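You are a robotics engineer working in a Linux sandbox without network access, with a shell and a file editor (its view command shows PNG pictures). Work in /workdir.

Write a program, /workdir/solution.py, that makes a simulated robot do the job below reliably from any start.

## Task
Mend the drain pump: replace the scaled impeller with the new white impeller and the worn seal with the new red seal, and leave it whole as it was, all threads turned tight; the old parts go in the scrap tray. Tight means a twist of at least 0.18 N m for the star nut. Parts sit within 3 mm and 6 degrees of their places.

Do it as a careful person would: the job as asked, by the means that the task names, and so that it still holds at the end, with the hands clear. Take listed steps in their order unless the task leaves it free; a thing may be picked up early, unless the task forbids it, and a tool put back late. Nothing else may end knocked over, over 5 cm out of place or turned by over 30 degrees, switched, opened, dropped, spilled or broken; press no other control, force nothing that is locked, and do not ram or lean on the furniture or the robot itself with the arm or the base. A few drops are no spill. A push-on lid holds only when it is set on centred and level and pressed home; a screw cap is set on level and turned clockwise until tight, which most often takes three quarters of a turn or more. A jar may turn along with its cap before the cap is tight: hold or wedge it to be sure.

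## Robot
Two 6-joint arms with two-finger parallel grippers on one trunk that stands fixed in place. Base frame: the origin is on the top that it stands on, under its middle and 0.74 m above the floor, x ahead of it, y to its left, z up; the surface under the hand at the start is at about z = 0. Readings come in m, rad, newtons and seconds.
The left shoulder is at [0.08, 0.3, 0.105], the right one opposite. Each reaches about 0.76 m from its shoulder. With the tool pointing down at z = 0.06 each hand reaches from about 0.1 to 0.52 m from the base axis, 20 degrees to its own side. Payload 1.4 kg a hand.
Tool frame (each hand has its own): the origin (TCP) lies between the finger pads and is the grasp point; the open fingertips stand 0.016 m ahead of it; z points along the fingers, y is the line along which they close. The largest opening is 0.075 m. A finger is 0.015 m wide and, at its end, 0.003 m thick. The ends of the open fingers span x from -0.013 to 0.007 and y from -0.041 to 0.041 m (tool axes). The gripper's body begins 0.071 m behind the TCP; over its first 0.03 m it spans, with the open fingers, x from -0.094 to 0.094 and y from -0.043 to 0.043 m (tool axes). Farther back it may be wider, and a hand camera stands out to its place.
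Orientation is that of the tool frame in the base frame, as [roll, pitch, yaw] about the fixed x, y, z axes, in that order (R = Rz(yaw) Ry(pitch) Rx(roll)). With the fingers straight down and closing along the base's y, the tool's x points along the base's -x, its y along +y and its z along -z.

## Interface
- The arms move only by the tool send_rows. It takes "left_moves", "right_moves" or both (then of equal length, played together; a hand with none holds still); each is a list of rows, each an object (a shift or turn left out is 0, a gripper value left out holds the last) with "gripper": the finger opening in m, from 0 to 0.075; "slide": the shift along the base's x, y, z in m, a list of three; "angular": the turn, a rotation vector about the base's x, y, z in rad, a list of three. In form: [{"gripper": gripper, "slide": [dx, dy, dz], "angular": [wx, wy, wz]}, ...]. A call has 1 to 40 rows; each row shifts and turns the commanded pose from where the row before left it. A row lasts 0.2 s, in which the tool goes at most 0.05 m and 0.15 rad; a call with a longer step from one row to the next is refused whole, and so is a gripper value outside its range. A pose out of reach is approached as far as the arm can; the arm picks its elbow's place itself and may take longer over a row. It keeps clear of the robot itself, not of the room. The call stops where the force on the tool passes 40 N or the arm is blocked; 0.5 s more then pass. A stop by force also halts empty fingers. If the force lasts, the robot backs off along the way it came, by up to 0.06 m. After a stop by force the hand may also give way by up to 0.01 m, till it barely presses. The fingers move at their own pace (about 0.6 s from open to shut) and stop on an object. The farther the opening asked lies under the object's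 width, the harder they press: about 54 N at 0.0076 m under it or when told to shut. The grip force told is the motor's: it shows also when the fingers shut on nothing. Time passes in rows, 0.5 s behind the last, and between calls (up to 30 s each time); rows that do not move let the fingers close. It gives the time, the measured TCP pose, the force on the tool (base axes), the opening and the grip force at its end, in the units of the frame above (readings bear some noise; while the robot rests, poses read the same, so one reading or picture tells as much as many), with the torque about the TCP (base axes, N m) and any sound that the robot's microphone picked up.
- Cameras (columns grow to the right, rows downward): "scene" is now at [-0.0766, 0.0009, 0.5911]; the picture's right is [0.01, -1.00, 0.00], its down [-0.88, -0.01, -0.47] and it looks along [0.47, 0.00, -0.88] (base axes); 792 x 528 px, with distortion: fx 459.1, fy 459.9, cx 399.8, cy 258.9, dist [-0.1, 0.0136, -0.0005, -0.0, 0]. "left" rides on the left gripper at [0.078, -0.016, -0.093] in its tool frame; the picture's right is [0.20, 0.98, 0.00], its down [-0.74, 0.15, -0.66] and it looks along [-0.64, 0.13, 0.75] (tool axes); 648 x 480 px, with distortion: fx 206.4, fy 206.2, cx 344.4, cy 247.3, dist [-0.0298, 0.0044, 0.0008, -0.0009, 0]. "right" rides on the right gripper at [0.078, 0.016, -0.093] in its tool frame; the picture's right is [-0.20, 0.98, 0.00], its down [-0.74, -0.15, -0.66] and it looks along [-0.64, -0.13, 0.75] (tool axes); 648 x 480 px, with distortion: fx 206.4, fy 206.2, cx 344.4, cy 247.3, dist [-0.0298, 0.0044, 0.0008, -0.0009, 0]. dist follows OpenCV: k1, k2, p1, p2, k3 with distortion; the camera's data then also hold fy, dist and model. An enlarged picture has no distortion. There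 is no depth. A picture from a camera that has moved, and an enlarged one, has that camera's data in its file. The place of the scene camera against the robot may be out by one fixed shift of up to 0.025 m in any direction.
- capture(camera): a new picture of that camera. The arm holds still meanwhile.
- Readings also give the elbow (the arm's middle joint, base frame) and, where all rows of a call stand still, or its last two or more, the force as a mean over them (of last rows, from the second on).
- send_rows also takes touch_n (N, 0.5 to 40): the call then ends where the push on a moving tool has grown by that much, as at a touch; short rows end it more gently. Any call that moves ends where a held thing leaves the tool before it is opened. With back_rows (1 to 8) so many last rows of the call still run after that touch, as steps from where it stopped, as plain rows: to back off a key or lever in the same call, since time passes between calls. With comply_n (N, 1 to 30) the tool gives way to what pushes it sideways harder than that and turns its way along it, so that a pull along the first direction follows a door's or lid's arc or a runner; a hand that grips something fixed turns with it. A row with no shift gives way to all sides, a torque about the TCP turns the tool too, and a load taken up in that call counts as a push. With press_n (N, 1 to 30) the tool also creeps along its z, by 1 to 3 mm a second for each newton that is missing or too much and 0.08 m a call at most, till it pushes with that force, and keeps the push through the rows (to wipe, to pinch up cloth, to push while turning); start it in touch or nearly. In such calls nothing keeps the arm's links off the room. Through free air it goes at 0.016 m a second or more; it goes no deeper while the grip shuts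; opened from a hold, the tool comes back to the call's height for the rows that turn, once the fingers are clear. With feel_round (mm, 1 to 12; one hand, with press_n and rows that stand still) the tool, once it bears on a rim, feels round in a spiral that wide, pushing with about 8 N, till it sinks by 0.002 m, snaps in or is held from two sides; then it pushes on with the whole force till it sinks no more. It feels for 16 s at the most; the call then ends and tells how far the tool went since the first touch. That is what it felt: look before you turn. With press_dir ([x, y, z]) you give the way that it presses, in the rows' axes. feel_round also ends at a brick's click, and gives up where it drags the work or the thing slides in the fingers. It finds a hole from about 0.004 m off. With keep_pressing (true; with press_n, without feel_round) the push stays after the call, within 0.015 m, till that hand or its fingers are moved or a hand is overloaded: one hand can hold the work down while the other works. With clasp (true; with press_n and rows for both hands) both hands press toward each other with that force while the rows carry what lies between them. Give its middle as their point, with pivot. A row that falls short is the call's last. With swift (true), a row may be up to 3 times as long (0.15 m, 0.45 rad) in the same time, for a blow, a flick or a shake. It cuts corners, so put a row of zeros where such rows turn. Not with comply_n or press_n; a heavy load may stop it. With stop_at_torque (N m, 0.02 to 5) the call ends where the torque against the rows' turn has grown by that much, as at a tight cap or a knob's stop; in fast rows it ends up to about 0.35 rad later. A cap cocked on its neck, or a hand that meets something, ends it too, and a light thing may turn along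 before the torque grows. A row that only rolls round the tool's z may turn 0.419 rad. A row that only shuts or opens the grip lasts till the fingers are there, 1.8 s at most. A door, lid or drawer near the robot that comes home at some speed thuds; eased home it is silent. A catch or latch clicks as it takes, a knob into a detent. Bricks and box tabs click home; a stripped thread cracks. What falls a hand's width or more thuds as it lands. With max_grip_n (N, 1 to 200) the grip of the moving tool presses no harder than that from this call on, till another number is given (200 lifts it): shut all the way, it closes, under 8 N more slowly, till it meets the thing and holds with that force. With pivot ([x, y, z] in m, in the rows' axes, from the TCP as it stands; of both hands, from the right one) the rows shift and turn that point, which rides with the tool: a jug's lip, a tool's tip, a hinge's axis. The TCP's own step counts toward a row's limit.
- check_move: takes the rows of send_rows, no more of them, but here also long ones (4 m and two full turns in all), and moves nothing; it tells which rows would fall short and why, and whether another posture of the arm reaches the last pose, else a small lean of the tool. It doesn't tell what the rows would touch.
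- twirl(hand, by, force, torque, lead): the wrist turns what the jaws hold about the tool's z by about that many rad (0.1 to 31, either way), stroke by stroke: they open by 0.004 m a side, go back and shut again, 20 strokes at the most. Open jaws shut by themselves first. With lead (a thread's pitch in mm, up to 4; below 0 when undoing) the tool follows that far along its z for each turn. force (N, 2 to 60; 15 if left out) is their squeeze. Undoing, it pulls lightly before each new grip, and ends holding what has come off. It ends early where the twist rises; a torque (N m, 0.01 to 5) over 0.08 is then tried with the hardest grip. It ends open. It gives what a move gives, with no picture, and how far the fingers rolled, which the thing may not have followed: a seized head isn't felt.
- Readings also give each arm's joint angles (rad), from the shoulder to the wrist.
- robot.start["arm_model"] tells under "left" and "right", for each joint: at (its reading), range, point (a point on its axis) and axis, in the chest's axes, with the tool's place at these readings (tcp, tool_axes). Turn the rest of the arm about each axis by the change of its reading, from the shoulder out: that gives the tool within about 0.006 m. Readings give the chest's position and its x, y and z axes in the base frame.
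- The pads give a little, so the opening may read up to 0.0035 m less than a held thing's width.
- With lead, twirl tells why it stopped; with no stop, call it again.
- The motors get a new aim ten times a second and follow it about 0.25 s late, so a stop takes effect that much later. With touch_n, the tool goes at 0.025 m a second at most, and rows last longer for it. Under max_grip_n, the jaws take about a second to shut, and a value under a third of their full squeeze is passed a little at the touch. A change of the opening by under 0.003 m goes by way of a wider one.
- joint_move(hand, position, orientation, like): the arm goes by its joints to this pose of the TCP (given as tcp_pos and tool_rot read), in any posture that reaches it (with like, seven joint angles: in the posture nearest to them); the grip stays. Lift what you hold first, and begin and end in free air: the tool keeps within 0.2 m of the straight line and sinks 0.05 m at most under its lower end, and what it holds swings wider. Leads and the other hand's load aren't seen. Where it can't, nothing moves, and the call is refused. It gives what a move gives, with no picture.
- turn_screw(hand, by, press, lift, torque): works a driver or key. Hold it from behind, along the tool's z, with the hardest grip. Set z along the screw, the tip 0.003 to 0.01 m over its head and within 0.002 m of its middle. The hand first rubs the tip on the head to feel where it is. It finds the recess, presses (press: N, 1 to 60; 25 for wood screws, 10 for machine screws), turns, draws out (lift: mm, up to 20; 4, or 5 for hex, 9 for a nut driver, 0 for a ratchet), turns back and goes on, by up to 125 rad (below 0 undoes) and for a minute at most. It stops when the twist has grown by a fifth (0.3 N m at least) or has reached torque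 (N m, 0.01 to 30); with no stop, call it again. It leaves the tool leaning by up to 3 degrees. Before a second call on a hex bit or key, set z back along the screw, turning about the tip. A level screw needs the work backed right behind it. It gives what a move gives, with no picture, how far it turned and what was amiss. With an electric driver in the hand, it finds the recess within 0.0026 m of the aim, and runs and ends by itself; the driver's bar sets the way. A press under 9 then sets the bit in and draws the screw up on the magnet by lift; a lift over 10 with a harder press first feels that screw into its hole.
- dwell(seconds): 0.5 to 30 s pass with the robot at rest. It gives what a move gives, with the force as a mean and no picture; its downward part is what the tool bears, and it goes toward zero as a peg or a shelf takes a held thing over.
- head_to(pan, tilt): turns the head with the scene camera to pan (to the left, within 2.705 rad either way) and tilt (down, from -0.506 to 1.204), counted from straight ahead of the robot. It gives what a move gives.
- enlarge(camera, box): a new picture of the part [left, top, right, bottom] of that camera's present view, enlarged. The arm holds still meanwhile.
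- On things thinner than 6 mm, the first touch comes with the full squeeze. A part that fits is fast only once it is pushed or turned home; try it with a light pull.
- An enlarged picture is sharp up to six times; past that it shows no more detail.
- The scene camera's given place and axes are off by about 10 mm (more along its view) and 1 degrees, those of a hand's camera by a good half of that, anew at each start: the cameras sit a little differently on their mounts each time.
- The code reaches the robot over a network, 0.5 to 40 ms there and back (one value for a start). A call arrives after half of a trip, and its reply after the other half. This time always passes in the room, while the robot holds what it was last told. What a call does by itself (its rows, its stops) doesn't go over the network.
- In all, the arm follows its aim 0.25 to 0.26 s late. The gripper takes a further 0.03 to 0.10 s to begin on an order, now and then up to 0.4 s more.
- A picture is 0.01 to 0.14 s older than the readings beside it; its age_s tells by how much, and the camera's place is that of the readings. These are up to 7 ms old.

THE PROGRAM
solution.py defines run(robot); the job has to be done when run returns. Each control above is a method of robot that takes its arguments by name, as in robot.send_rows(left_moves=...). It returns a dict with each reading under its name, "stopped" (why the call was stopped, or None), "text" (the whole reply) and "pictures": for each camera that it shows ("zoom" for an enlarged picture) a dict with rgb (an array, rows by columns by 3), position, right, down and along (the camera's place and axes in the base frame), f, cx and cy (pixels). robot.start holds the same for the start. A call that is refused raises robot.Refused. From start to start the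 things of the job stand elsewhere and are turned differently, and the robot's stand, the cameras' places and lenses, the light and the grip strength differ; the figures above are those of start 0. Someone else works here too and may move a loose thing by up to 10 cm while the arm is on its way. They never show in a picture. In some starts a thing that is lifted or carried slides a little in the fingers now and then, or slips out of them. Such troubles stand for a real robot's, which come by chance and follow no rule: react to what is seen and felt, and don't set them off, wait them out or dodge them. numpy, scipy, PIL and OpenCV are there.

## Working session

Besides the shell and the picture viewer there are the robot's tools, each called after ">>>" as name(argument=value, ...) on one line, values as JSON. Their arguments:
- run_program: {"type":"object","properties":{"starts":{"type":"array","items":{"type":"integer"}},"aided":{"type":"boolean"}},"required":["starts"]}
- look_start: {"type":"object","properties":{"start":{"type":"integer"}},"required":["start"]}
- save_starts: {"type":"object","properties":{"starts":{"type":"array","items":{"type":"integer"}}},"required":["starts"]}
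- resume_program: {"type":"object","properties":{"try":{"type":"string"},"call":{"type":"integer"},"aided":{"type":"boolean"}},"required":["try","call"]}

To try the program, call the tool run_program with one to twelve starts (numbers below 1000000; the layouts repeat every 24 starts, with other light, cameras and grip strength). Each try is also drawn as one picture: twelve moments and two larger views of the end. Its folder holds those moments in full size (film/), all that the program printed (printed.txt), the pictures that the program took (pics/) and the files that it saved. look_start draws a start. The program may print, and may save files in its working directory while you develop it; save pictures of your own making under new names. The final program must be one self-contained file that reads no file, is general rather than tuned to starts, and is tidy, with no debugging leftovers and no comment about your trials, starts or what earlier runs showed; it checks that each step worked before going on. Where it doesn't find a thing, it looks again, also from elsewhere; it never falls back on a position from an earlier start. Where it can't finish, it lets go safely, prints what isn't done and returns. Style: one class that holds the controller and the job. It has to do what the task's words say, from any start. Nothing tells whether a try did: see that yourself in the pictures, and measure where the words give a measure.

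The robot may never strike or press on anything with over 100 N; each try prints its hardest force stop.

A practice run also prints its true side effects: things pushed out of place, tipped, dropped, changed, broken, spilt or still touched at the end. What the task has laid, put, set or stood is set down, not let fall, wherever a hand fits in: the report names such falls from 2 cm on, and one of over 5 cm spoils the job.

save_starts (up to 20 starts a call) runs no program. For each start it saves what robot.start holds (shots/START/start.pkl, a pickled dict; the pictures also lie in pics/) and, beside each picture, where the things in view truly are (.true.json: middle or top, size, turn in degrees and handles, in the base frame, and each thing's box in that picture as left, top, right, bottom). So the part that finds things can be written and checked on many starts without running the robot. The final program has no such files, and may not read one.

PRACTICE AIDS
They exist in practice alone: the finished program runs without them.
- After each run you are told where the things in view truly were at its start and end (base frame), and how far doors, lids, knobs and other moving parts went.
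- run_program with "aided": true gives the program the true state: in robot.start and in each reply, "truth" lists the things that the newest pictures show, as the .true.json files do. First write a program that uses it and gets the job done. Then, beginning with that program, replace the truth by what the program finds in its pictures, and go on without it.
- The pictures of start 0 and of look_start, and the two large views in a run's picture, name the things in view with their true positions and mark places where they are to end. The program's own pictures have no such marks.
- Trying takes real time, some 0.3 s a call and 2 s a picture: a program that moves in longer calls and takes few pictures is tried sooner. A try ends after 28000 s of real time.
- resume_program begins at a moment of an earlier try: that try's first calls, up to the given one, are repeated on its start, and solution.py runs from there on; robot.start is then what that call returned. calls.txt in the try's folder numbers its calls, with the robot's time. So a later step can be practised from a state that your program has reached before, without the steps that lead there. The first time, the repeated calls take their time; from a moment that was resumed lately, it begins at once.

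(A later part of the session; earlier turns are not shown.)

View /workdir/v/a.png

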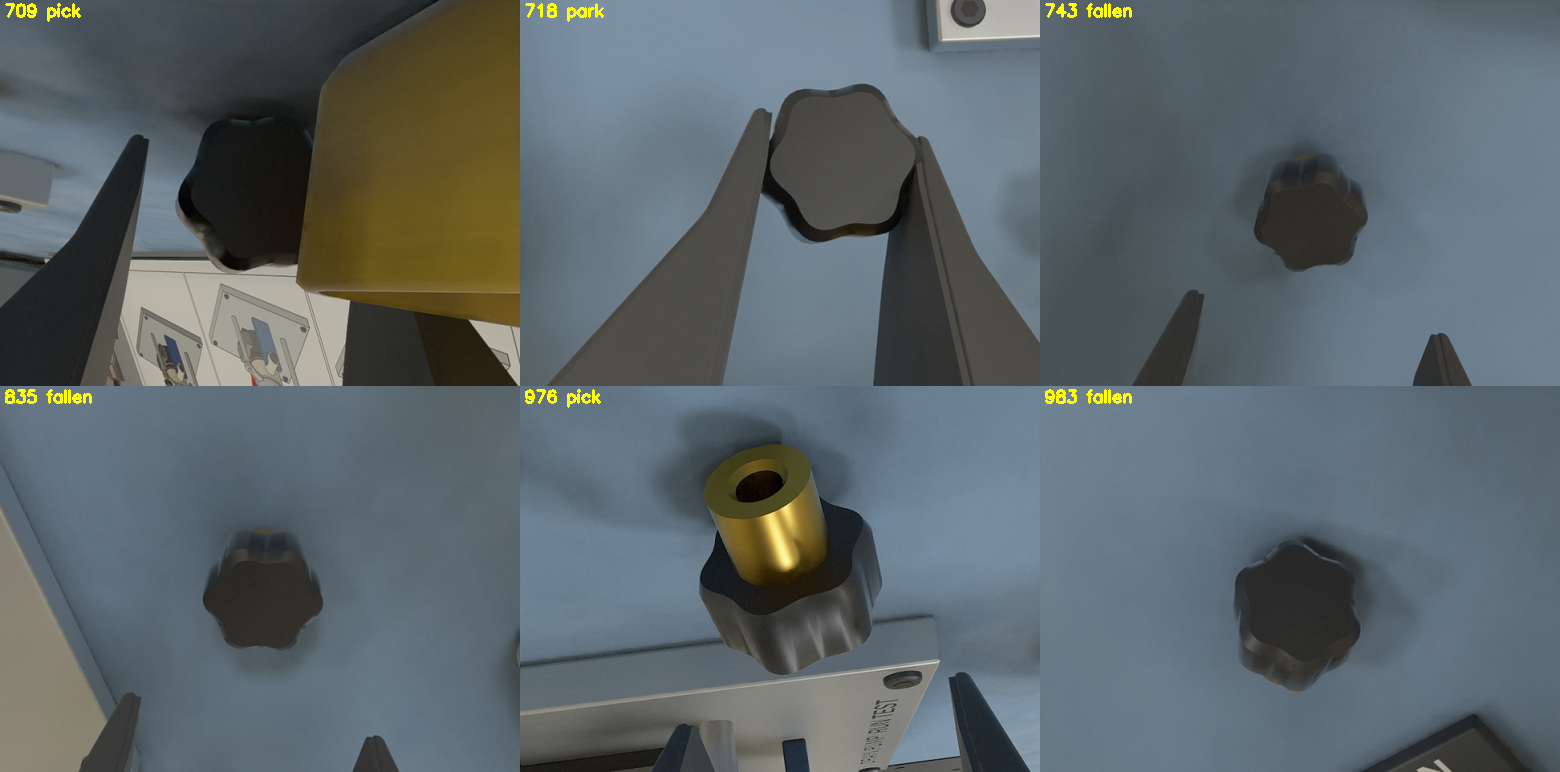

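```bash
cd /workdir && wc -l src/* && cat src/a_geom.py src/b_parts.py
```

```text
  201 src/a_geom.py
  132 src/b_parts.py
  194 src/c_vision.py
  120 src/d_arm.py
 1061 src/e_job.py
 1708 total
"""Mend the drain pump: strip it, scrap the worn parts, fit the new ones, close it up.

Lengths are in millimetres and angles in radians; poses are 4 x 4 matrices.
"""
import cv2
import numpy as np
from scipy.spatial import ConvexHull
from scipy.spatial.transform import Rotation


# ---------------------------------------------------------------- rigid motions

def turn(vector):
    return cv2.Rodrigues(np.array(vector, float))[0]


def turn_of(rotation):
    skew = (rotation - rotation.T)[[2, 0, 1], [1, 2, 0]] / 2
    sine, cosine = np.linalg.norm(skew), (np.trace(rotation) - 1) / 2
    if cosine < -0.99:
        return Rotation.from_matrix(rotation).as_rotvec()
    return skew * np.arctan2(sine, cosine) / max(sine, 1e-12)


def pose(position=(0, 0, 0), rotation=np.eye(3)):
    matrix = np.eye(4)
    matrix[:3, :3], matrix[:3, 3] = rotation, position
    return matrix


def upright(position, yaw=0.0):
    return pose(position, turn([0, 0, yaw]))


def raised(matrix, height):
    return pose((0, 0, height)) @ matrix


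def twist(step):
    return pose(step[:3], turn(step[3:]))


def twist_of(matrix):
    return np.r_[matrix[:3, 3], turn_of(matrix[:3, :3])]


def inverse(matrix):
    return pose(-matrix[:3, :3].T @ matrix[:3, 3], matrix[:3, :3].T)


def apply(matrix, points):
    return np.asarray(points) @ matrix[:3, :3].T + matrix[:3, 3]


def squared_up(rotation):
    left, _, right = np.linalg.svd(rotation)
    return left @ right


def yaw_of(matrix):
    return np.arctan2(matrix[1, 0] - matrix[0, 1], matrix[0, 0] + matrix[1, 1])


def lean_of(matrix):
    return np.arccos(np.clip(matrix[2, 2], -1, 1))


def heading_of(matrix):
    return np.arctan2(matrix[1, 2], matrix[0, 2])


def wrapped(angle, period=2 * np.pi):
    return (angle + period / 2) % period - period / 2


def unit(vectors):
    return vectors / (np.linalg.norm(vectors, axis=-1, keepdims=True) + 1e-12)


# ---------------------------------------------------------------- shapes

def around(radius, z, count, at=(0, 0), lobes=0.0):
    angle = (np.arange(count) + 0.5) * 2 * np.pi / count
    radius = radius - lobes * np.cos(6 * angle)
    return np.c_[at[0] + radius * np.cos(angle), at[1] + radius * np.sin(angle), np.full(count, z)]


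def outline(points):
    """A closed curve as rows of a point and its tangent."""
    return np.c_[points, unit(np.roll(points, -1, 0) - np.roll(points, 1, 0))]


def circle(radius, z, count, at=(0, 0), lobes=0.0):
    return outline(around(radius, z, count, at, lobes))


def segment(start, end, count):
    start, span = np.array(start, float), np.subtract(end, start)
    return np.c_[start + (np.arange(count)[:, None] + 0.5) / count * span, np.tile(unit(span), (count, 1))]


def rectangle(x0, x1, y, z, count, corner=0.0):
    return np.vstack([segment((x, corner - y, z), (x, y - corner, z), count) for x in (x0, x1)]
                     + [segment((x0 + corner, s, z), (x1 - corner, s, z), count) for s in (-y, y)])


def spun(rows, angles):
    """Copies of points, or of points with tangents, turned about z."""
    rows = np.asarray(rows, float)
    return np.vstack([(rows.reshape(-1, 3) @ turn([0, 0, a]).T).reshape(rows.shape) for a in angles])


def tube(radius, z0, z1, at=(0, 0), bore=0.0):
    return ("tube", np.array(at, float), z0, z1, bore, radius)


def hull(corners):
    return ("hull", ConvexHull(corners).equations)


def box(low, high, yaw=0.0):
    corners = [(x, y, z) for x in (low[0], high[0]) for y in (low[1], high[1]) for z in (low[2], high[2])]
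    return hull(spun(corners, [yaw]))


def lathe(profile, count, at=(0, 0), lobes=0.0):
    """The corners of an (r, z) profile that runs anticlockwise, each with the normals of its two faces."""
    faces = unit(np.diff(np.array(profile, float), axis=0))
    rows = []
    for (radius, z), *pair in zip(profile[1:], faces, faces[1:]):
        curve = circle(radius, z, count, at, lobes)
        outward = np.cross(curve[:, 3:], (0, 0, 1))
        rows.append(np.hstack([curve] + [outward * dz - (0, 0, dr) for dr, dz in pair]))
    return np.vstack(rows)


def shape(curves=(), rims=(), rods=(), solids=(), **more):
    """What a camera sees of a thing: curves always, rims and rods (start, end, radius, count) in outline only."""
    curves, rims = np.vstack([np.empty((0, 6)), *curves]), np.vstack([np.empty((0, 12)), *rims])
    points = np.vstack([curves[:, :3], rims[:, :3]])
    return dict(curves=curves, rims=rims, points=points, rods=list(rods), solids=list(solids), **more)


def edges_from(thing, eye):
    rims = thing["rims"]
    toward = eye - rims[:, :3]
    rows = [thing["curves"], rims[(toward * rims[:, 6:9]).sum(1) * (toward * rims[:, 9:]).sum(1) < 0, :6]]
    for start, end, radius, count in thing["rods"]:
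        axis = segment(start, end, count)
        toward = eye - axis[0, :3]
        toward -= axis[0, 3:] * (toward @ axis[0, 3:])
        cosine = min(1.0, radius / np.linalg.norm(toward))
        aside = np.cross(axis[0, 3:], unit(toward)) * np.sqrt(1 - cosine ** 2)
        rows += [axis + np.r_[radius * (cosine * unit(toward) + side * aside), 0, 0, 0] for side in (1, -1)]
    return np.vstack(rows)


def through_disc(start, step, radius):
    a, b = (step * step).sum(1) + 1e-12, (start * step).sum(1)
    square = b * b - a * ((start * start).sum(1) - radius ** 2)
    root = np.sqrt(np.maximum(square, 0))
    return np.where(square > 0, (-b - root) / a, 9e9), np.where(square > 0, (root - b) / a, 9e9)


def hidden(points, eye, solids, skin):
    """Which points have a solid, shrunk by skin, between them and the eye."""
    ray = eye - points + 1e-9
    blocked = np.zeros(len(points), bool)
    for kind, *size in solids:
        if kind == "tube":
            at, z0, z1, bore, radius = size
            ends = (np.array([[z0 + skin], [z1 - skin]]) - points[:, 2]) / ray[:, 2]
            enter, leave = through_disc(points[:, :2] - at, ray[:, :2], radius - skin)
            enter, leave = np.maximum(enter, ends.min(0)).clip(0), np.minimum(leave, ends.max(0)).clip(None, 1)
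            hit = leave > enter
            if bore:
                first, last = through_disc(points[:, :2] - at, ray[:, :2], bore + skin)
                hit &= (enter < first) | (leave > last)
        else:
            normals, offsets = size[0][:, :3].T, size[0][:, 3]
            rate = ray @ normals
            meet = -(points @ normals + offsets + skin) / rate
            hit = np.where(rate >= 0, meet, 1).min(1).clip(None, 1) > np.where(rate < 0, meet, 0).max(1).clip(0)
        blocked |= hit
    return blocked


def distance_to(points, solids):
    """A lower bound of each point's distance from the solids; negative inside."""
    nearest = np.full(len(points), 1e3)
    for kind, *size in solids:
        if kind == "tube":
            at, z0, z1, bore, radius = size
            out = np.linalg.norm(points[:, :2] - at, axis=1)
            gap = np.max([out - radius, bore - out if bore else out - radius, z0 - points[:, 2], points[:, 2] - z1], 0)
        else:
            gap = (points @ size[0][:, :3].T + size[0][:, 3]).max(1)
        nearest = np.minimum(nearest, gap)
    return nearest


# ---------------------------------------------------------------- the gripper and the parts

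FINGER_CORNERS = np.array([[7.2, 2.5, 15.5], [7.4, 7.4, -12.0], [6.6, -0.1, 15.0], [-3.8, 0.1, 15.3], [-16.8, 0.1, 0.8],
                           [-52.1, 2.6, -38.0], [7.55, 22.0, -47.3], [-9, 0.1, 9.5], [7.3, 22.8, -48.7],
                           [6.3, 24.0, -70.1]])
FINGER_EDGES = [(-1, 0, 1, 14), (1, 0, 1, 14), (-1, 0, 2, 2), (1, 0, 2, 2), (1, 2, 3, 5), (1, 3, 4, 10), (1, 4, 5, 14),
                (-1, 7, 4, 6), (-1, 4, 5, 14), (-1, 1, 6, 14), (1, 1, 8, 14), (1, 8, 9, 10)]
FINGER_SECTIONS = [(15.5, -4, 2.5), (-12, -29, 7.4), (-70, -82, 30)]  # z, rearmost x, thickness


def finger_shape(hand, width):
    mirror = 1 if hand == "left" else -1
    corners = FINGER_CORNERS + [0, width / 2, 0]
    return shape([segment(*corners[[a, b]] * [1, side * mirror, 1], count) for side, a, b, count in FINGER_EDGES])


def finger_solids(width):
    return [hull([(x, side * (width / 2 + y), z) for z, rear, thick in FINGER_SECTIONS[k:k + 2]
                  for x in (rear, 7.4) for y in (0, thick)]) for side in (1, -1) for k in (0, 1)]


THIRDS, QUARTERS = np.radians([0, 120, 240]), np.radians([0, 90, 180, 270])
STUDS = spun([(58, 0, 0)], THIRDS)[:, :2]


def gripper_points(width):
    """Points all over the fingers, the gripper's body and its camera, in the tool's frame."""
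    z = np.linspace(15.5, -70, 15)
    rear, thick = (np.interp(-z, [-s[0] for s in FINGER_SECTIONS], [s[k] for s in FINGER_SECTIONS]) for k in (1, 2))
    fingers = [np.c_[rear + (7.4 - rear) * a, side * (width / 2 + thick * b), z]
               for side in (1, -1) for a in np.linspace(0, 1, 5) for b in (0, 0.5 + a / 2)]
    body = [(x, y, -71) for x in np.linspace(-94, 94, 15) for y in np.linspace(-1, 1, 9) * (66 if x < 10 else 36)]
    return np.vstack(fingers + [body, np.add(body, (0, 0, -30)), around(55, -170, 8)])


def on_x(points, height):
    """Points made round the z axis, laid round a level axis along x instead."""
    return points[:, [2, 0, 1]] + (0, 0, height)


def patch(xs, ys, z):
    return np.array([(x, y, z) for x in xs for y in ys], float)


SEAL_SECTION = [(24.7, 0), (27.3, 0), (28.45, 1.15), (28.45, 4.5), (27.3, 5.65), (24.7, 5.65), (23.4, 4.35), (23.4, 1.3)]
ARM_OF_RING = np.vstack([segment((26, y, 3.85), (49, y, 3.85), 10) for y in (-6.95, 6.95)]
                        + [circle(3.75, 3.85, 12, (58, 0)), circle(10.05, 3.85, 28, (58, 0))[np.r_[:10, 18:28]]])
VANE = np.vstack([segment((7, y, 43.7), (18.8, y, 43.7), 6) for y in (-0.93, 0.93)]
                 + [segment((18.8, y, 36.5), (18.8, y, 43.5), 3) for y in (-0.93, 0.93)])

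# colour: what marks show and gaps do not. period: the turn that leaves it looking the same, 0 if any does.
# grip: height of the TCP above its foot. behind: how far off the TCP the pads hold it best.
# entry: how far above its seat it first meets the pump. rests: tilts and spins in which it stays when it has fallen.
# waist: where along its axis the pads take it then.
PUMP = shape(
    curves=[rectangle(-89.6, 79.8, 84.65, 11.9, 30), circle(20.3, 67.5, 30)]
    + [circle(5.05, 13.2, 16, (x, y)) for x in (-81, 71) for y in (-76, 76)]
    + [circle(r, z, count, at) for at in STUDS for r, z, count in ((8, 88.5, 20), (2, 103.5, 8))],
    rods=[((*at, 14), (*at, 80), 4.85, 14) for at in STUDS],
    solids=[tube(25.5, 12, 56), tube(23.2, 56, 67, bore=20.3), box((-52, -16, 12), (-44, 16, 82)),
            box((-20, -28, 12), (52, 28, 46)), box((-89.6, -84.6, 0), (79.8, 84.6, 11.9))]
    + [tube(r, z0, z1, at) for at in STUDS for r, z0, z1 in ((4.85, 12, 86), (8, 85.5, 88.5), (3, 88, 103.5))],
    colour="pale", period=2 * np.pi, marks=rectangle(-82, 72, 77, 12, 6, 10)[:, :3],
    gaps=rectangle(-100, 90, 95, 12, 6)[:, :3])
NUT = shape(
    rims=[lathe([(0, 12), (11.6, 12), (13, 13.7), (13, 23.65), (11.15, 26), (0, 26)], 60, lobes=0.92),
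          lathe([(0, 0), (7.5, 0), (7.5, 12)], 24)],
    solids=[tube(7.5, 0, 12), tube(12, 13, 24), tube(10.3, 24, 26)],
    colour="dark", period=np.pi / 3, marks=np.vstack([around(9, 22, 10), around(4, 22, 4)]), gaps=around(21, 16, 14),
    grip=21, behind=3, width=25.2, opening=40, entry=11.5, body=around(14, 26, 12),
    waist=18, rests=[(0, 0), (1.17, 0), (1.57, 0), (np.pi, 0)])
RING = shape(
    curves=[circle(24.55, 18, 48), circle(18.75, 18, 48), spun(ARM_OF_RING, THIRDS)],
    solids=[tube(24.5, 0, 17.9, bore=18.8)] + [box((22, -7, 0), (50, 7, 3.8), a) for a in THIRDS]
    + [tube(10, 0, 3.8, at, 3.8) for at in STUDS],
    colour="pale", period=2 * np.pi / 3,
    marks=np.vstack([around(21.6, 18, 12), spun(patch((40, 46, 51, 65), (-3, 3), 4), THIRDS)]),
    gaps=spun(np.vstack([patch((44, 58), (-18, 18), 4), patch((-42, -58), (-10, 10), 4)]), THIRDS),
    grip=23, width=49.5, opening=64, entry=34, waist=11, rests=[(0, 0), (np.pi, 0)],
    body=np.vstack([around(25, 18, 12), spun(patch((38, 52, 67), (-9, 9), 4), THIRDS)]))
HOUSING = shape(
    curves=[circle(13.9, 61, 48), circle(18.1, 59.2, 48), circle(28.6, 25.5, 60), circle(28.6, 0, 60),
            outline(on_x(around(9.5, -65.7, 30), 11.9))],
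    rods=[((0, 0, 29), (0, 0, 58), 18.1, 8), ((0, 0, 2), (0, 0, 24), 28.6, 6), ((-31, 0, 11.9), (-57, 0, 11.9), 9.05, 26)],
    solids=[tube(18, 25, 59), tube(28.4, 0, 25.3), hull(on_x(np.vstack([around(9, x, 12) for x in (-66, 0)]), 11.9))],
    colour="cream", period=2 * np.pi,
    marks=np.vstack([around(23, 27, 12), patch((-38, -46, -54, -60), (-4, 4), 16)]),
    gaps=np.vstack([around(44, 22, 12)[np.r_[:5, 7:12]], patch((-50, -60), (-19, 19), 12)]),
    grip=55, width=35.5, opening=52, entry=19, body=np.vstack([around(29, 27, 14), patch((-44, -66), (-10, 10), 22)]),
    waist=46, rests=[(0, 0), (1.6, 1.87), (1.6, -1.87), (1.87, 1.87), (1.87, -1.87), (np.pi, 0)])
SEAL = shape(
    rims=[lathe(SEAL_SECTION + SEAL_SECTION[:2], 60)], solids=[tube(27.3, 1.3, 4.3, bore=24.7)],
    colour="red", period=0, marks=around(26, 4, 20), gaps=np.vstack([around(16, 4, 8), around(36, 4, 12)]),
    grip=11.5, width=56, opening=68, entry=11.5, body=around(29, 5, 14), waist=2.8, rests=[(0, 0)])
IMPELLER = shape(
    curves=[circle(5.2, 54, 16), circle(6.2, 53, 16), circle(19.05, 36, 40), circle(19.05, 33, 40), circle(9.95, 1.3, 20),
            spun(VANE, QUARTERS)],
    rods=[((0, 0, 3), (0, 0, 32), 9.95, 10), ((0, 0, 44), (0, 0, 52), 6.2, 4)],
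    solids=[tube(9.8, 1.5, 33), tube(18.9, 33, 36), tube(6.1, 36, 53)]
    + [box((-18.7, -0.9, 36), (18.7, 0.9, 43.6), a) for a in QUARTERS[:2]],
    colour="white", period=np.pi / 2, marks=np.vstack([around(15, 39, 12), around(7, 42, 6)]), gaps=around(27, 39, 16),
    grip=62.5, width=11.5, opening=26, entry=31, body=around(19, 46, 10),
    waist=52, rests=[(0, 0), (1.29, 0), (2.3, 0)])
TRAY = shape(
    curves=[rectangle(-85, 85, 60, 30, 20, 12)], solids=[box((-85, -60, 0), (85, 60, 4))]
    + [box((-85, 56, 0), (85, 60, 29.5), a) for a in (0, np.pi)] + [box((81, -60, 0), (85, 60, 29.5), a) for a in (0, np.pi)],
    colour="yellow", period=np.pi, marks=rectangle(-78, 78, 53, 28, 7)[:, :3], gaps=rectangle(-94, 94, 69, 24, 7)[:, :3])
STAND = shape(
    curves=[rows for s in (1, -1) for rows in (
        segment((33, 200 * s, 2), (87, 200 * s, 2), 16), segment((26, 340 * s, 2), (26, 390 * s, 2), 8),
        *[segment((x, 208 * s, 2), (x, 260 * s, 2), 12) for x in (26, 94)],
        *[circle(3.1, 2, 6, (x, y * s)) for x in (40, 80) for y in (210, 250)])])
STAND_SOLIDS = [tube(55, 0, 60), tube(48, 0, 600), tube(52, 0, 140, (60, 300)), tube(52, 0, 140, (60, -300))]

# Each part's shape and its seat on the pump.
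NUTS = ["first nut", "second nut", "third nut"]
PARTS = {name: (NUT, pose((*at, 92))) for name, at in zip(NUTS, STUDS)} | {
    "clamp ring": (RING, pose((0, 0, 88.1))), "housing": (HOUSING, pose((0, 0, 61))),
    "worn seal": (SEAL, pose((0, 0, 56.3))), "red seal": (SEAL, pose((0, 0, 56.3))),
    "scaled impeller": (IMPELLER, pose((0, 0, 26))), "white impeller": (IMPELLER, pose((0, 0, 26))),
    "scrap tray": (TRAY, None)}
OLD_COLOURS = {"worn seal": "pale", "scaled impeller": "tan"}
SPARE_BLOCK_HEIGHT = 17.6

# Ranges of blueness, greenness and brightness, as logarithms and relative to the table top.
COLOURS = dict(
    table=((-0.17, 0.15), (-0.07, 0.07), (-0.7, 0.4)), pale=((-0.8, -0.2), (-0.1, 0.1), (-0.45, 1)),
    white=((-0.62, -0.22), (-0.08, 0.08), (-0.1, 1)), cream=((-0.9, -0.42), (-0.05, 0.14), (-0.4, 1)),
    dark=((-0.9, -0.22), (-0.12, 0.12), (-3, -0.4)), red=((-4, -0.85), (-2, -0.2), (-1, 1)),
    yellow=((-4, -1.0), (0.2, 2), (-1, 1)), tan=((-1.4, -0.72), (-0.16, 0.11), (-1.6, 0.6)))
```

```bash
cd /workdir && cat src/c_vision.py
```

```text
# ---------------------------------------------------------------- fitting shapes to pictures

def view_of(picture):
    """An undistorted picture with its camera's data."""
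    rgb = picture["rgb"].astype(np.float32)
    axes = squared_up(np.column_stack([picture["right"], picture["down"], picture["along"]]))
    return dict(rgb=rgb, f=float(picture["f"]), centre=np.array([picture["cx"], picture["cy"]], float),
                size=np.array(rgb.shape[1::-1]), camera=pose(np.array(picture["position"]) * 1e3, axes), slopes={})


def project(view, points):
    return points[..., :2] / np.maximum(points[..., 2:], 1.0) * view["f"] + view["centre"]


def sample(image, pixels):
    rows = pixels.reshape(len(pixels), -1, 2).astype(np.float32)
    return cv2.remap(image, rows, None, cv2.INTER_LINEAR).reshape(*pixels.shape[:-1], -1)


def edge_strength(view, pixels, normals, blur):
    """The picture's slope across and along each edge, at a row of pixels for each edge point."""
    if blur not in view["slopes"]:
        smooth = cv2.GaussianBlur(np.sqrt(view["rgb"] + 4) * 16, (0, 0), blur)
        view["slopes"][blur] = [cv2.Sobel(smooth, cv2.CV_32F, *order) / 8 for order in ((1, 0), (0, 1))]
    gx, gy = (sample(slope, pixels) for slope in view["slopes"][blur])
    nx, ny = normals.T[:, :, None, None].astype(np.float32)
    return np.linalg.norm(gx * nx + gy * ny, axis=-1), np.linalg.norm(gy * nx - gx * ny, axis=-1)


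def visible_edges(view, thing, placed, others):
    """placed takes the thing into the camera's frame; others are (solids, placed) that may hide it."""
    eye = inverse(placed)[:3, 3]
    edges = edges_from(thing, eye)
    points = apply(placed, edges[:, :3])
    pixels = project(view, points)
    seen = (points[:, 2] > 20) & ((pixels > 3) & (pixels < view["size"] - 4)).all(1)
    seen &= ~hidden(edges[:, :3], eye, thing["solids"], 0.25)
    for solids, other in others:
        back = inverse(other)
        seen &= ~hidden(apply(back, points), back[:3, 3], solids, -0.7)
    return edges[seen]


def drawn(view, edges, placed):
    pixels = project(view, apply(placed, edges[:, :3]))
    along = unit(project(view, apply(placed, edges[:, :3] + 0.1 * edges[:, 3:])) - pixels)
    return pixels, np.c_[-along[:, 1], along[:, 0]]


def nearest_edges(view, pixels, normals, reach):
    """How far along its normal each point finds an edge in the picture, and how surely."""
    blur = 1.0 if reach < 5 else 1.5
    steps = np.arange(-reach - 1, reach + 1.1, 0.5)
    across, along = edge_strength(view, pixels[:, None] + steps[:, None] * normals[:, None], normals, blur)
    middle = across[:, 1:-1]
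    peak = (middle >= across[:, :-2]) & (middle > across[:, 2:]) & (middle > 1.5 / blur) & (middle > 2 * along[:, 1:-1])
    merit = np.where(peak, np.sqrt(middle) * np.exp(-1.5 * (steps[1:-1] / reach) ** 2), 0)
    best, found = merit.argmax(1) + 1, merit.max(1) > 0
    before, top, after = (across[np.arange(len(best)), best + k] for k in (-1, 0, 1))
    offset = steps[best] + 0.25 * (before - after) / np.minimum(before - 2 * top + after, -1e-6)
    return np.where(found, offset, 0), np.where(found, top * blur / (top * blur + 4), 0)


def refine(view, thing, placed, others, spread, expected=None, reaches=(8, 6, 4, 3, 2, 2)):
    """Pull a shape onto the picture's edges; gives its pose, the share of edges met and the fit's covariance."""
    expected = placed if expected is None else expected
    prior, damping = np.diag(1 / np.square(spread)), np.diag([0, 0, 0, 0, 0, 1e4])
    for reach in reaches:
        edges = visible_edges(view, thing, placed, others)
        if len(edges) < 20:
            return placed, 0.0, np.linalg.inv(prior)
        pixels, normals = drawn(view, edges, placed)
        offset, sureness = nearest_edges(view, pixels, normals, reach)
        targets = pixels + normals * offset[:, None]
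        for _ in range(3):
            points = apply(placed, edges[:, :3])
            miss = ((targets - project(view, points)) * normals).sum(1)
            pull = np.c_[normals, -(normals * points[:, :2]).sum(1) / points[:, 2]] @ placed[:3, :3]
            pull *= view["f"] / points[:, 2:]
            jacobian = np.c_[pull, np.cross(edges[:, :3], pull)]
            weighted = jacobian.T * sureness / (1 + (miss / (0.3 * reach)) ** 2) ** 2
            covariance = np.linalg.inv(weighted @ jacobian + prior + damping)
            placed = placed @ twist(covariance @ (weighted @ miss - prior @ twist_of(inverse(expected) @ placed)))
    return placed, float(np.mean((sureness > 0) & (np.abs(miss) < 1.2))), covariance


def edge_support(view, pixels, normals, blur):
    across, along = edge_strength(view, pixels, normals, blur)
    clean = np.maximum(across - 1.5 * along, 0)
    return (clean / (clean + 2)).mean(0)


def slide(view, thing, guesses, others, span, keep):
    """Slide each guessed pose up to span pixels over the picture; gives the best few."""
    steps = np.arange(-span, span + 0.1, max(2, span / 16))
    shifts = np.stack(np.meshgrid(steps, steps), -1).reshape(-1, 2)
    found = []
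    for placed in guesses:
        edges = visible_edges(view, thing, placed, others)
        if len(edges) >= 20:
            edges = edges[::len(edges) // 150 + 1]
            pixels, normals = drawn(view, edges, placed)
            support = edge_support(view, pixels[:, None] + shifts, normals, 2.5)
            middle = apply(placed, edges[:, :3]).mean(0)
            ray = unit(np.r_[(project(view, middle) + shifts[support.argmax()] - view["centre"]) / view["f"], 1])
            found.append((support.max(), pose(rotation=turn(np.cross(unit(middle), ray))) @ placed))
    return [placed for _, placed in sorted(found, key=lambda item: -item[0])[:keep]]


def best_turn(view, thing, placed, others, within):
    """Turn a thing about its own axis to where the picture shows what stands out from its round body."""
    def support(turned):
        edges = visible_edges(view, thing, turned, others)
        edges = edges[np.abs((unit(edges[:, :2]) * edges[:, 3:5]).sum(1)) + np.abs(edges[:, 5]) > 0.05]
        if len(edges) == 0:
            return 0.0
        pixels, normals = drawn(view, edges, turned)
        return (edge_support(view, pixels[:, None], normals, 2.5)[0] - 0.15) * len(edges)

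    return max((placed @ upright((0, 0, 0), yaw) for yaw in np.linspace(-within, within, 61 if within < 1 else 281)), key=support)


def best_fit(view, thing, guesses, others, spread, expected=None):
    fits = [refine(view, thing, placed, others, spread, expected) for placed in guesses]
    return max(fits, key=lambda fit: fit[1], default=(expected, 0.0, None))


def tints(rgb):
    red, green, blue = np.log(cv2.GaussianBlur(rgb.astype(np.float32), (0, 0), 0.8) + 3).transpose(2, 0, 1)
    return np.dstack([blue - red, green - (red + blue) / 2, (red + green + blue) / 3])


def table_tint(rgb):
    """The tint of the blue table top, which fills much of a picture; other colours are judged against it."""
    pixels = tints(rgb).reshape(-1, 3)
    bluish = pixels[(pixels[:, 0] > 0.1) & (np.abs(pixels[:, 1]) < 0.1) & (pixels[:, 2] > 4)]
    return np.median(bluish[np.abs(bluish[:, 0] - np.percentile(bluish[:, 0], 85)) < 0.08], axis=0)


def colour_map(view, colour):
    """How well each pixel matches a colour, from 0 to 1."""
    tint, (low, high) = tints(view["rgb"]) - view["table"], np.array(COLOURS[colour], np.float32).T
    return (np.minimum(tint - low, high - tint) / (0.1, 0.04, 0.16) + 0.5).clip(0, 1).min(-1).astype(np.float32)


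def colour_at(view, matches, points):
    return sample(matches, project(view, apply(inverse(view["camera"]), points)))[..., 0]


def colour_spots(view, thing, level, middle, half, keep):
    """The upright poses within half of middle at which the picture's colours agree best with a thing."""
    matches, step = colour_map(view, thing["colour"]), 2.0
    size = np.abs(thing["gaps"][:, :2]).max() * 1.5 // step + 1
    xs, ys = (middle[k] + step * np.arange(-size - half[k] // step, size + half[k] // step + 1) for k in (0, 1))
    flat = np.stack(np.meshgrid(xs, ys, [level + np.median(thing["marks"][:, 2])], indexing="ij"), -1)[:, :, 0]
    above = cv2.GaussianBlur(colour_at(view, matches, flat), (0, 0), 0.8)
    yaws = np.arange(0, thing["period"], 0.1) if thing["period"] > 2 else np.zeros(1)
    scores = []
    for yaw in yaws:
        kernel = np.zeros((int(2 * size + 1),) * 2, np.float32)
        for points, weight in ((thing["marks"], 1), (thing["gaps"], -1)):
            np.add.at(kernel, tuple(np.rint(spun(points, [yaw])[:, :2] / step + size).astype(int).T), weight / len(points))
        scores.append(cv2.matchTemplate(above, kernel, cv2.TM_CCORR))
    scores, spots = np.array(scores), []
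    for _ in range(keep):
        k, i, j = np.unravel_index(scores.argmax(), scores.shape)
        spots.append((scores[k, i, j], upright((xs[i + int(size)], ys[j + int(size)], level), yaws[k])))
        alike = np.abs(wrapped(yaws - yaws[k], max(thing["period"], 1))) < 0.6
        scores[alike, max(0, i - 7):i + 8, max(0, j - 7):j + 8] = -1
    return spots


def ways_to_lie(part, eye, cells, covered):
    """How a part may lie in the middle of a square of ground cells, given which are covered (1) and which bare (-1)
    as seen from eye: (agreement, pose), best first."""
    inner, ways = cells[8:-8, 8:-8], []
    middle, step = cells[len(cells) // 2, len(cells) // 2], cells[1, 0, 0] - cells[0, 0, 0]
    for tilt, spin in part["rests"]:
        rest, turns = lying(part, turn([0, tilt, 0]) @ turn([0, 0, spin])), []
        period = 2 * np.pi if on_its_side(rest) else part["period"] if part["period"] > 2 else 0.1
        for yaw in np.arange(0, period, 0.2):
            where = upright(middle, yaw) @ rest
            cover = hidden(apply(inverse(where), inner.reshape(-1, 3)), apply(inverse(where), eye), part["solids"], -0.7)
            cover = cover.reshape(inner.shape[:2]).astype(np.float32)
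            if cover.any():
                shift = np.rint(np.argwhere(cover).mean(0) - len(cover) // 2).astype(int)
                cover = np.roll(cover, -shift, (0, 1))
                border = cv2.dilate(cover, np.ones((5, 5))) - cv2.dilate(cover, np.ones((2, 2)))
                scores = cv2.matchTemplate(covered, cover / cover.sum() - border / border.sum(), cv2.TM_CCORR) / 2
                best = np.subtract(np.unravel_index(scores.argmax(), scores.shape), 8 + shift)
                turns.append((scores.max(), pose((*best * step, 0)) @ where))
        peaks = [way for k, way in enumerate(turns) if way[0] >= max(turns[k - 1][0], turns[(k + 1) % len(turns)][0])]
        ways += sorted(peaks, key=lambda way: -way[0])[:3]
    return sorted(ways, key=lambda way: -way[0])[:8]
```

```bash
cd /workdir && cat src/d_arm.py
```

```text
# ---------------------------------------------------------------- arm kinematics

JOINTS = [0, 1, 3, 4, 5, 6]
DOWN = np.diag([-1.0, 1.0, -1.0])
PINCH, FINGERTIP = 11.0, 16.0  # along the fingers from the TCP


def arm_from(start, hand):
    model, chest = start["arm_model"][hand], np.array(start["chest position"])
    return dict(at=np.array(model["at"])[JOINTS], range=np.array(model["range"])[JOINTS],
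                points=(np.array(model["point"])[JOINTS] + chest) * 1e3, axes=unit(np.array(model["axis"])[JOINTS]),
                tool=pose((np.array(model["tcp"]) + chest) * 1e3, squared_up(np.array(model["tool_axes"]).T)))


def forward(arm, joints):
    """The tool's pose, with a point on each joint's axis and its direction."""
    rotation, shift, points, axes = np.eye(3), np.zeros(3), [], []
    for point, axis, angle in zip(arm["points"], arm["axes"], joints - arm["at"]):
        points.append(rotation @ point + shift)
        axes.append(rotation @ axis)
        rotation = rotation @ turn(axis * angle)
        shift = points[-1] - rotation @ point
    return pose(shift, rotation) @ arm["tool"], np.array(points), np.array(axes)


def bearing(arm, position):
    x, y = position[:2] - arm["points"][0, :2]
    return np.arctan2(y, x)


def wrist_of(arm, tool):
    """The tool's lean (a level rotation vector) and roll, seen from the arm's own plane."""
    rotation = turn([0, 0, -bearing(arm, tool[:3, 3])]) @ tool[:3, :3] @ DOWN
    roll = yaw_of(rotation)
    return np.r_[turn_of(rotation @ turn([0, 0, -roll]))[:2], roll]


def tool_at(arm, position, wrist):
    return pose(position, turn([0, 0, bearing(arm, position)]) @ turn([*wrist[:2], 0]) @ turn([0, 0, wrist[2]]) @ DOWN)


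def joints_for(arm, tool):
    """Joint angles for a pose, limits aside, and whether they reach it."""
    swivel, roll = bearing(arm, tool[:3, 3]) * arm["axes"][0, 2], -wrist_of(arm, tool)[2] * arm["axes"][5] @ arm["tool"][:3, 2]
    joints = np.array([swivel, 0.1, 1.7, 1.3, np.pi / 2, roll])
    weights = np.array([1, 1, 1, 200, 200, 200])
    for _ in range(25):
        reached, points, axes = forward(arm, joints)
        miss = np.r_[tool[:3, 3] - reached[:3, 3], turn_of(tool[:3, :3] @ reached[:3, :3].T)] * weights
        if np.abs(miss).max() < 1e-2:
            return joints, True
        jacobian = np.c_[np.cross(axes, reached[:3, 3] - points), axes] * weights
        step = np.linalg.solve(jacobian @ jacobian.T + 10 * np.eye(6), jacobian @ miss)
        joints = joints + step / max(1, np.abs(step).max() / 0.5)
    return joints, False


def between(first, last, length, angle=0.13):
    """Poses from first (left out) to last, no farther apart than length and angle."""
    shift, spin = last[:3, 3] - first[:3, 3], turn_of(last[:3, :3] @ first[:3, :3].T)
    count = int(max(np.linalg.norm(shift) / length, np.linalg.norm(spin) / angle)) + 1
    return [pose(first[:3, 3] + shift * t, turn(spin * t) @ first[:3, :3]) for t in np.arange(1, count + 1) / count]



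# ---------------------------------------------------------------- how parts lie and are held

def tipped(where):
    return lean_of(where) > 0.3


def on_its_side(where):
    return tipped(where) and lean_of(where) < 2.8


def settled(seen):
    return seen if tipped(seen) else upright(seen[:3, 3], yaw_of(seen))


def lying(part, rotation):
    """The pose of a part, turned thus, on level ground at the origin."""
    points = part["points"] @ rotation.T
    return pose(-np.r_[points[:, :2].mean(0), points[:, 2].min()], rotation) if tipped(rotation) else pose(rotation=rotation)


def nearest_turn(part, goal, now):
    """The goal, turned as near to the part's present yaw as its symmetry allows."""
    gap = yaw_of(now) - yaw_of(goal)
    return goal @ upright((0, 0, 0), gap - (wrapped(gap, part["period"]) if part["period"] > 2 else 0))


def shift_of(part, old, new):
    """The least level motion that takes a part from one pose to another."""
    waist = (0, 0, part.get("waist", 0))
    if on_its_side(old):
        yaw = heading_of(new) - heading_of(old)
    else:
        yaw = 0 if tipped(old) else yaw_of(nearest_turn(part, new, old)) - yaw_of(old)
    return upright(apply(new, waist), yaw) @ pose(-apply(old, waist))


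def grip_pose(part, where, yaw, tilt):
    """The tool on a part that is at where, tilted about the line between the pads."""
    rotation = turn([0, 0, yaw]) @ turn([0, -tilt, 0]) @ DOWN
    if tipped(where):
        pinch = apply(where, (0, 0, part["waist"]))
        pinch[2] = max(pinch[2], apply(where, part["points"])[:, 2].min() + 7 + 4 * abs(tilt))
        return pose(pinch, rotation) @ pose((-1.5, 0, -PINCH))
    height = part["grip"] - PINCH + (4.5 if part is SEAL and where[2, 3] < 14 else 7 * tilt if part is IMPELLER else 0)
    return pose(where[:3, 3] + (0, 0, height), rotation) @ pose((part.get("behind", 0), 0, -PINCH))


def footing(part, grasp):
    """The ground under a held part, in the tool's frame, with the part as upright as the hand's bulk allows."""
    excess = lean_of(grasp @ pose(rotation=DOWN)) - 0.62 - part["waist"] / 125
    if excess < 0:
        return grasp
    tilt = max(excess, min((rest for rest, _ in part["rests"] if rest > excess - 0.2), default=excess))
    rotation = turn(-tilt * unit(np.cross((0, 0, 1), -grasp[2, :3])))
    return grasp @ inverse(lying(part, rotation))
```

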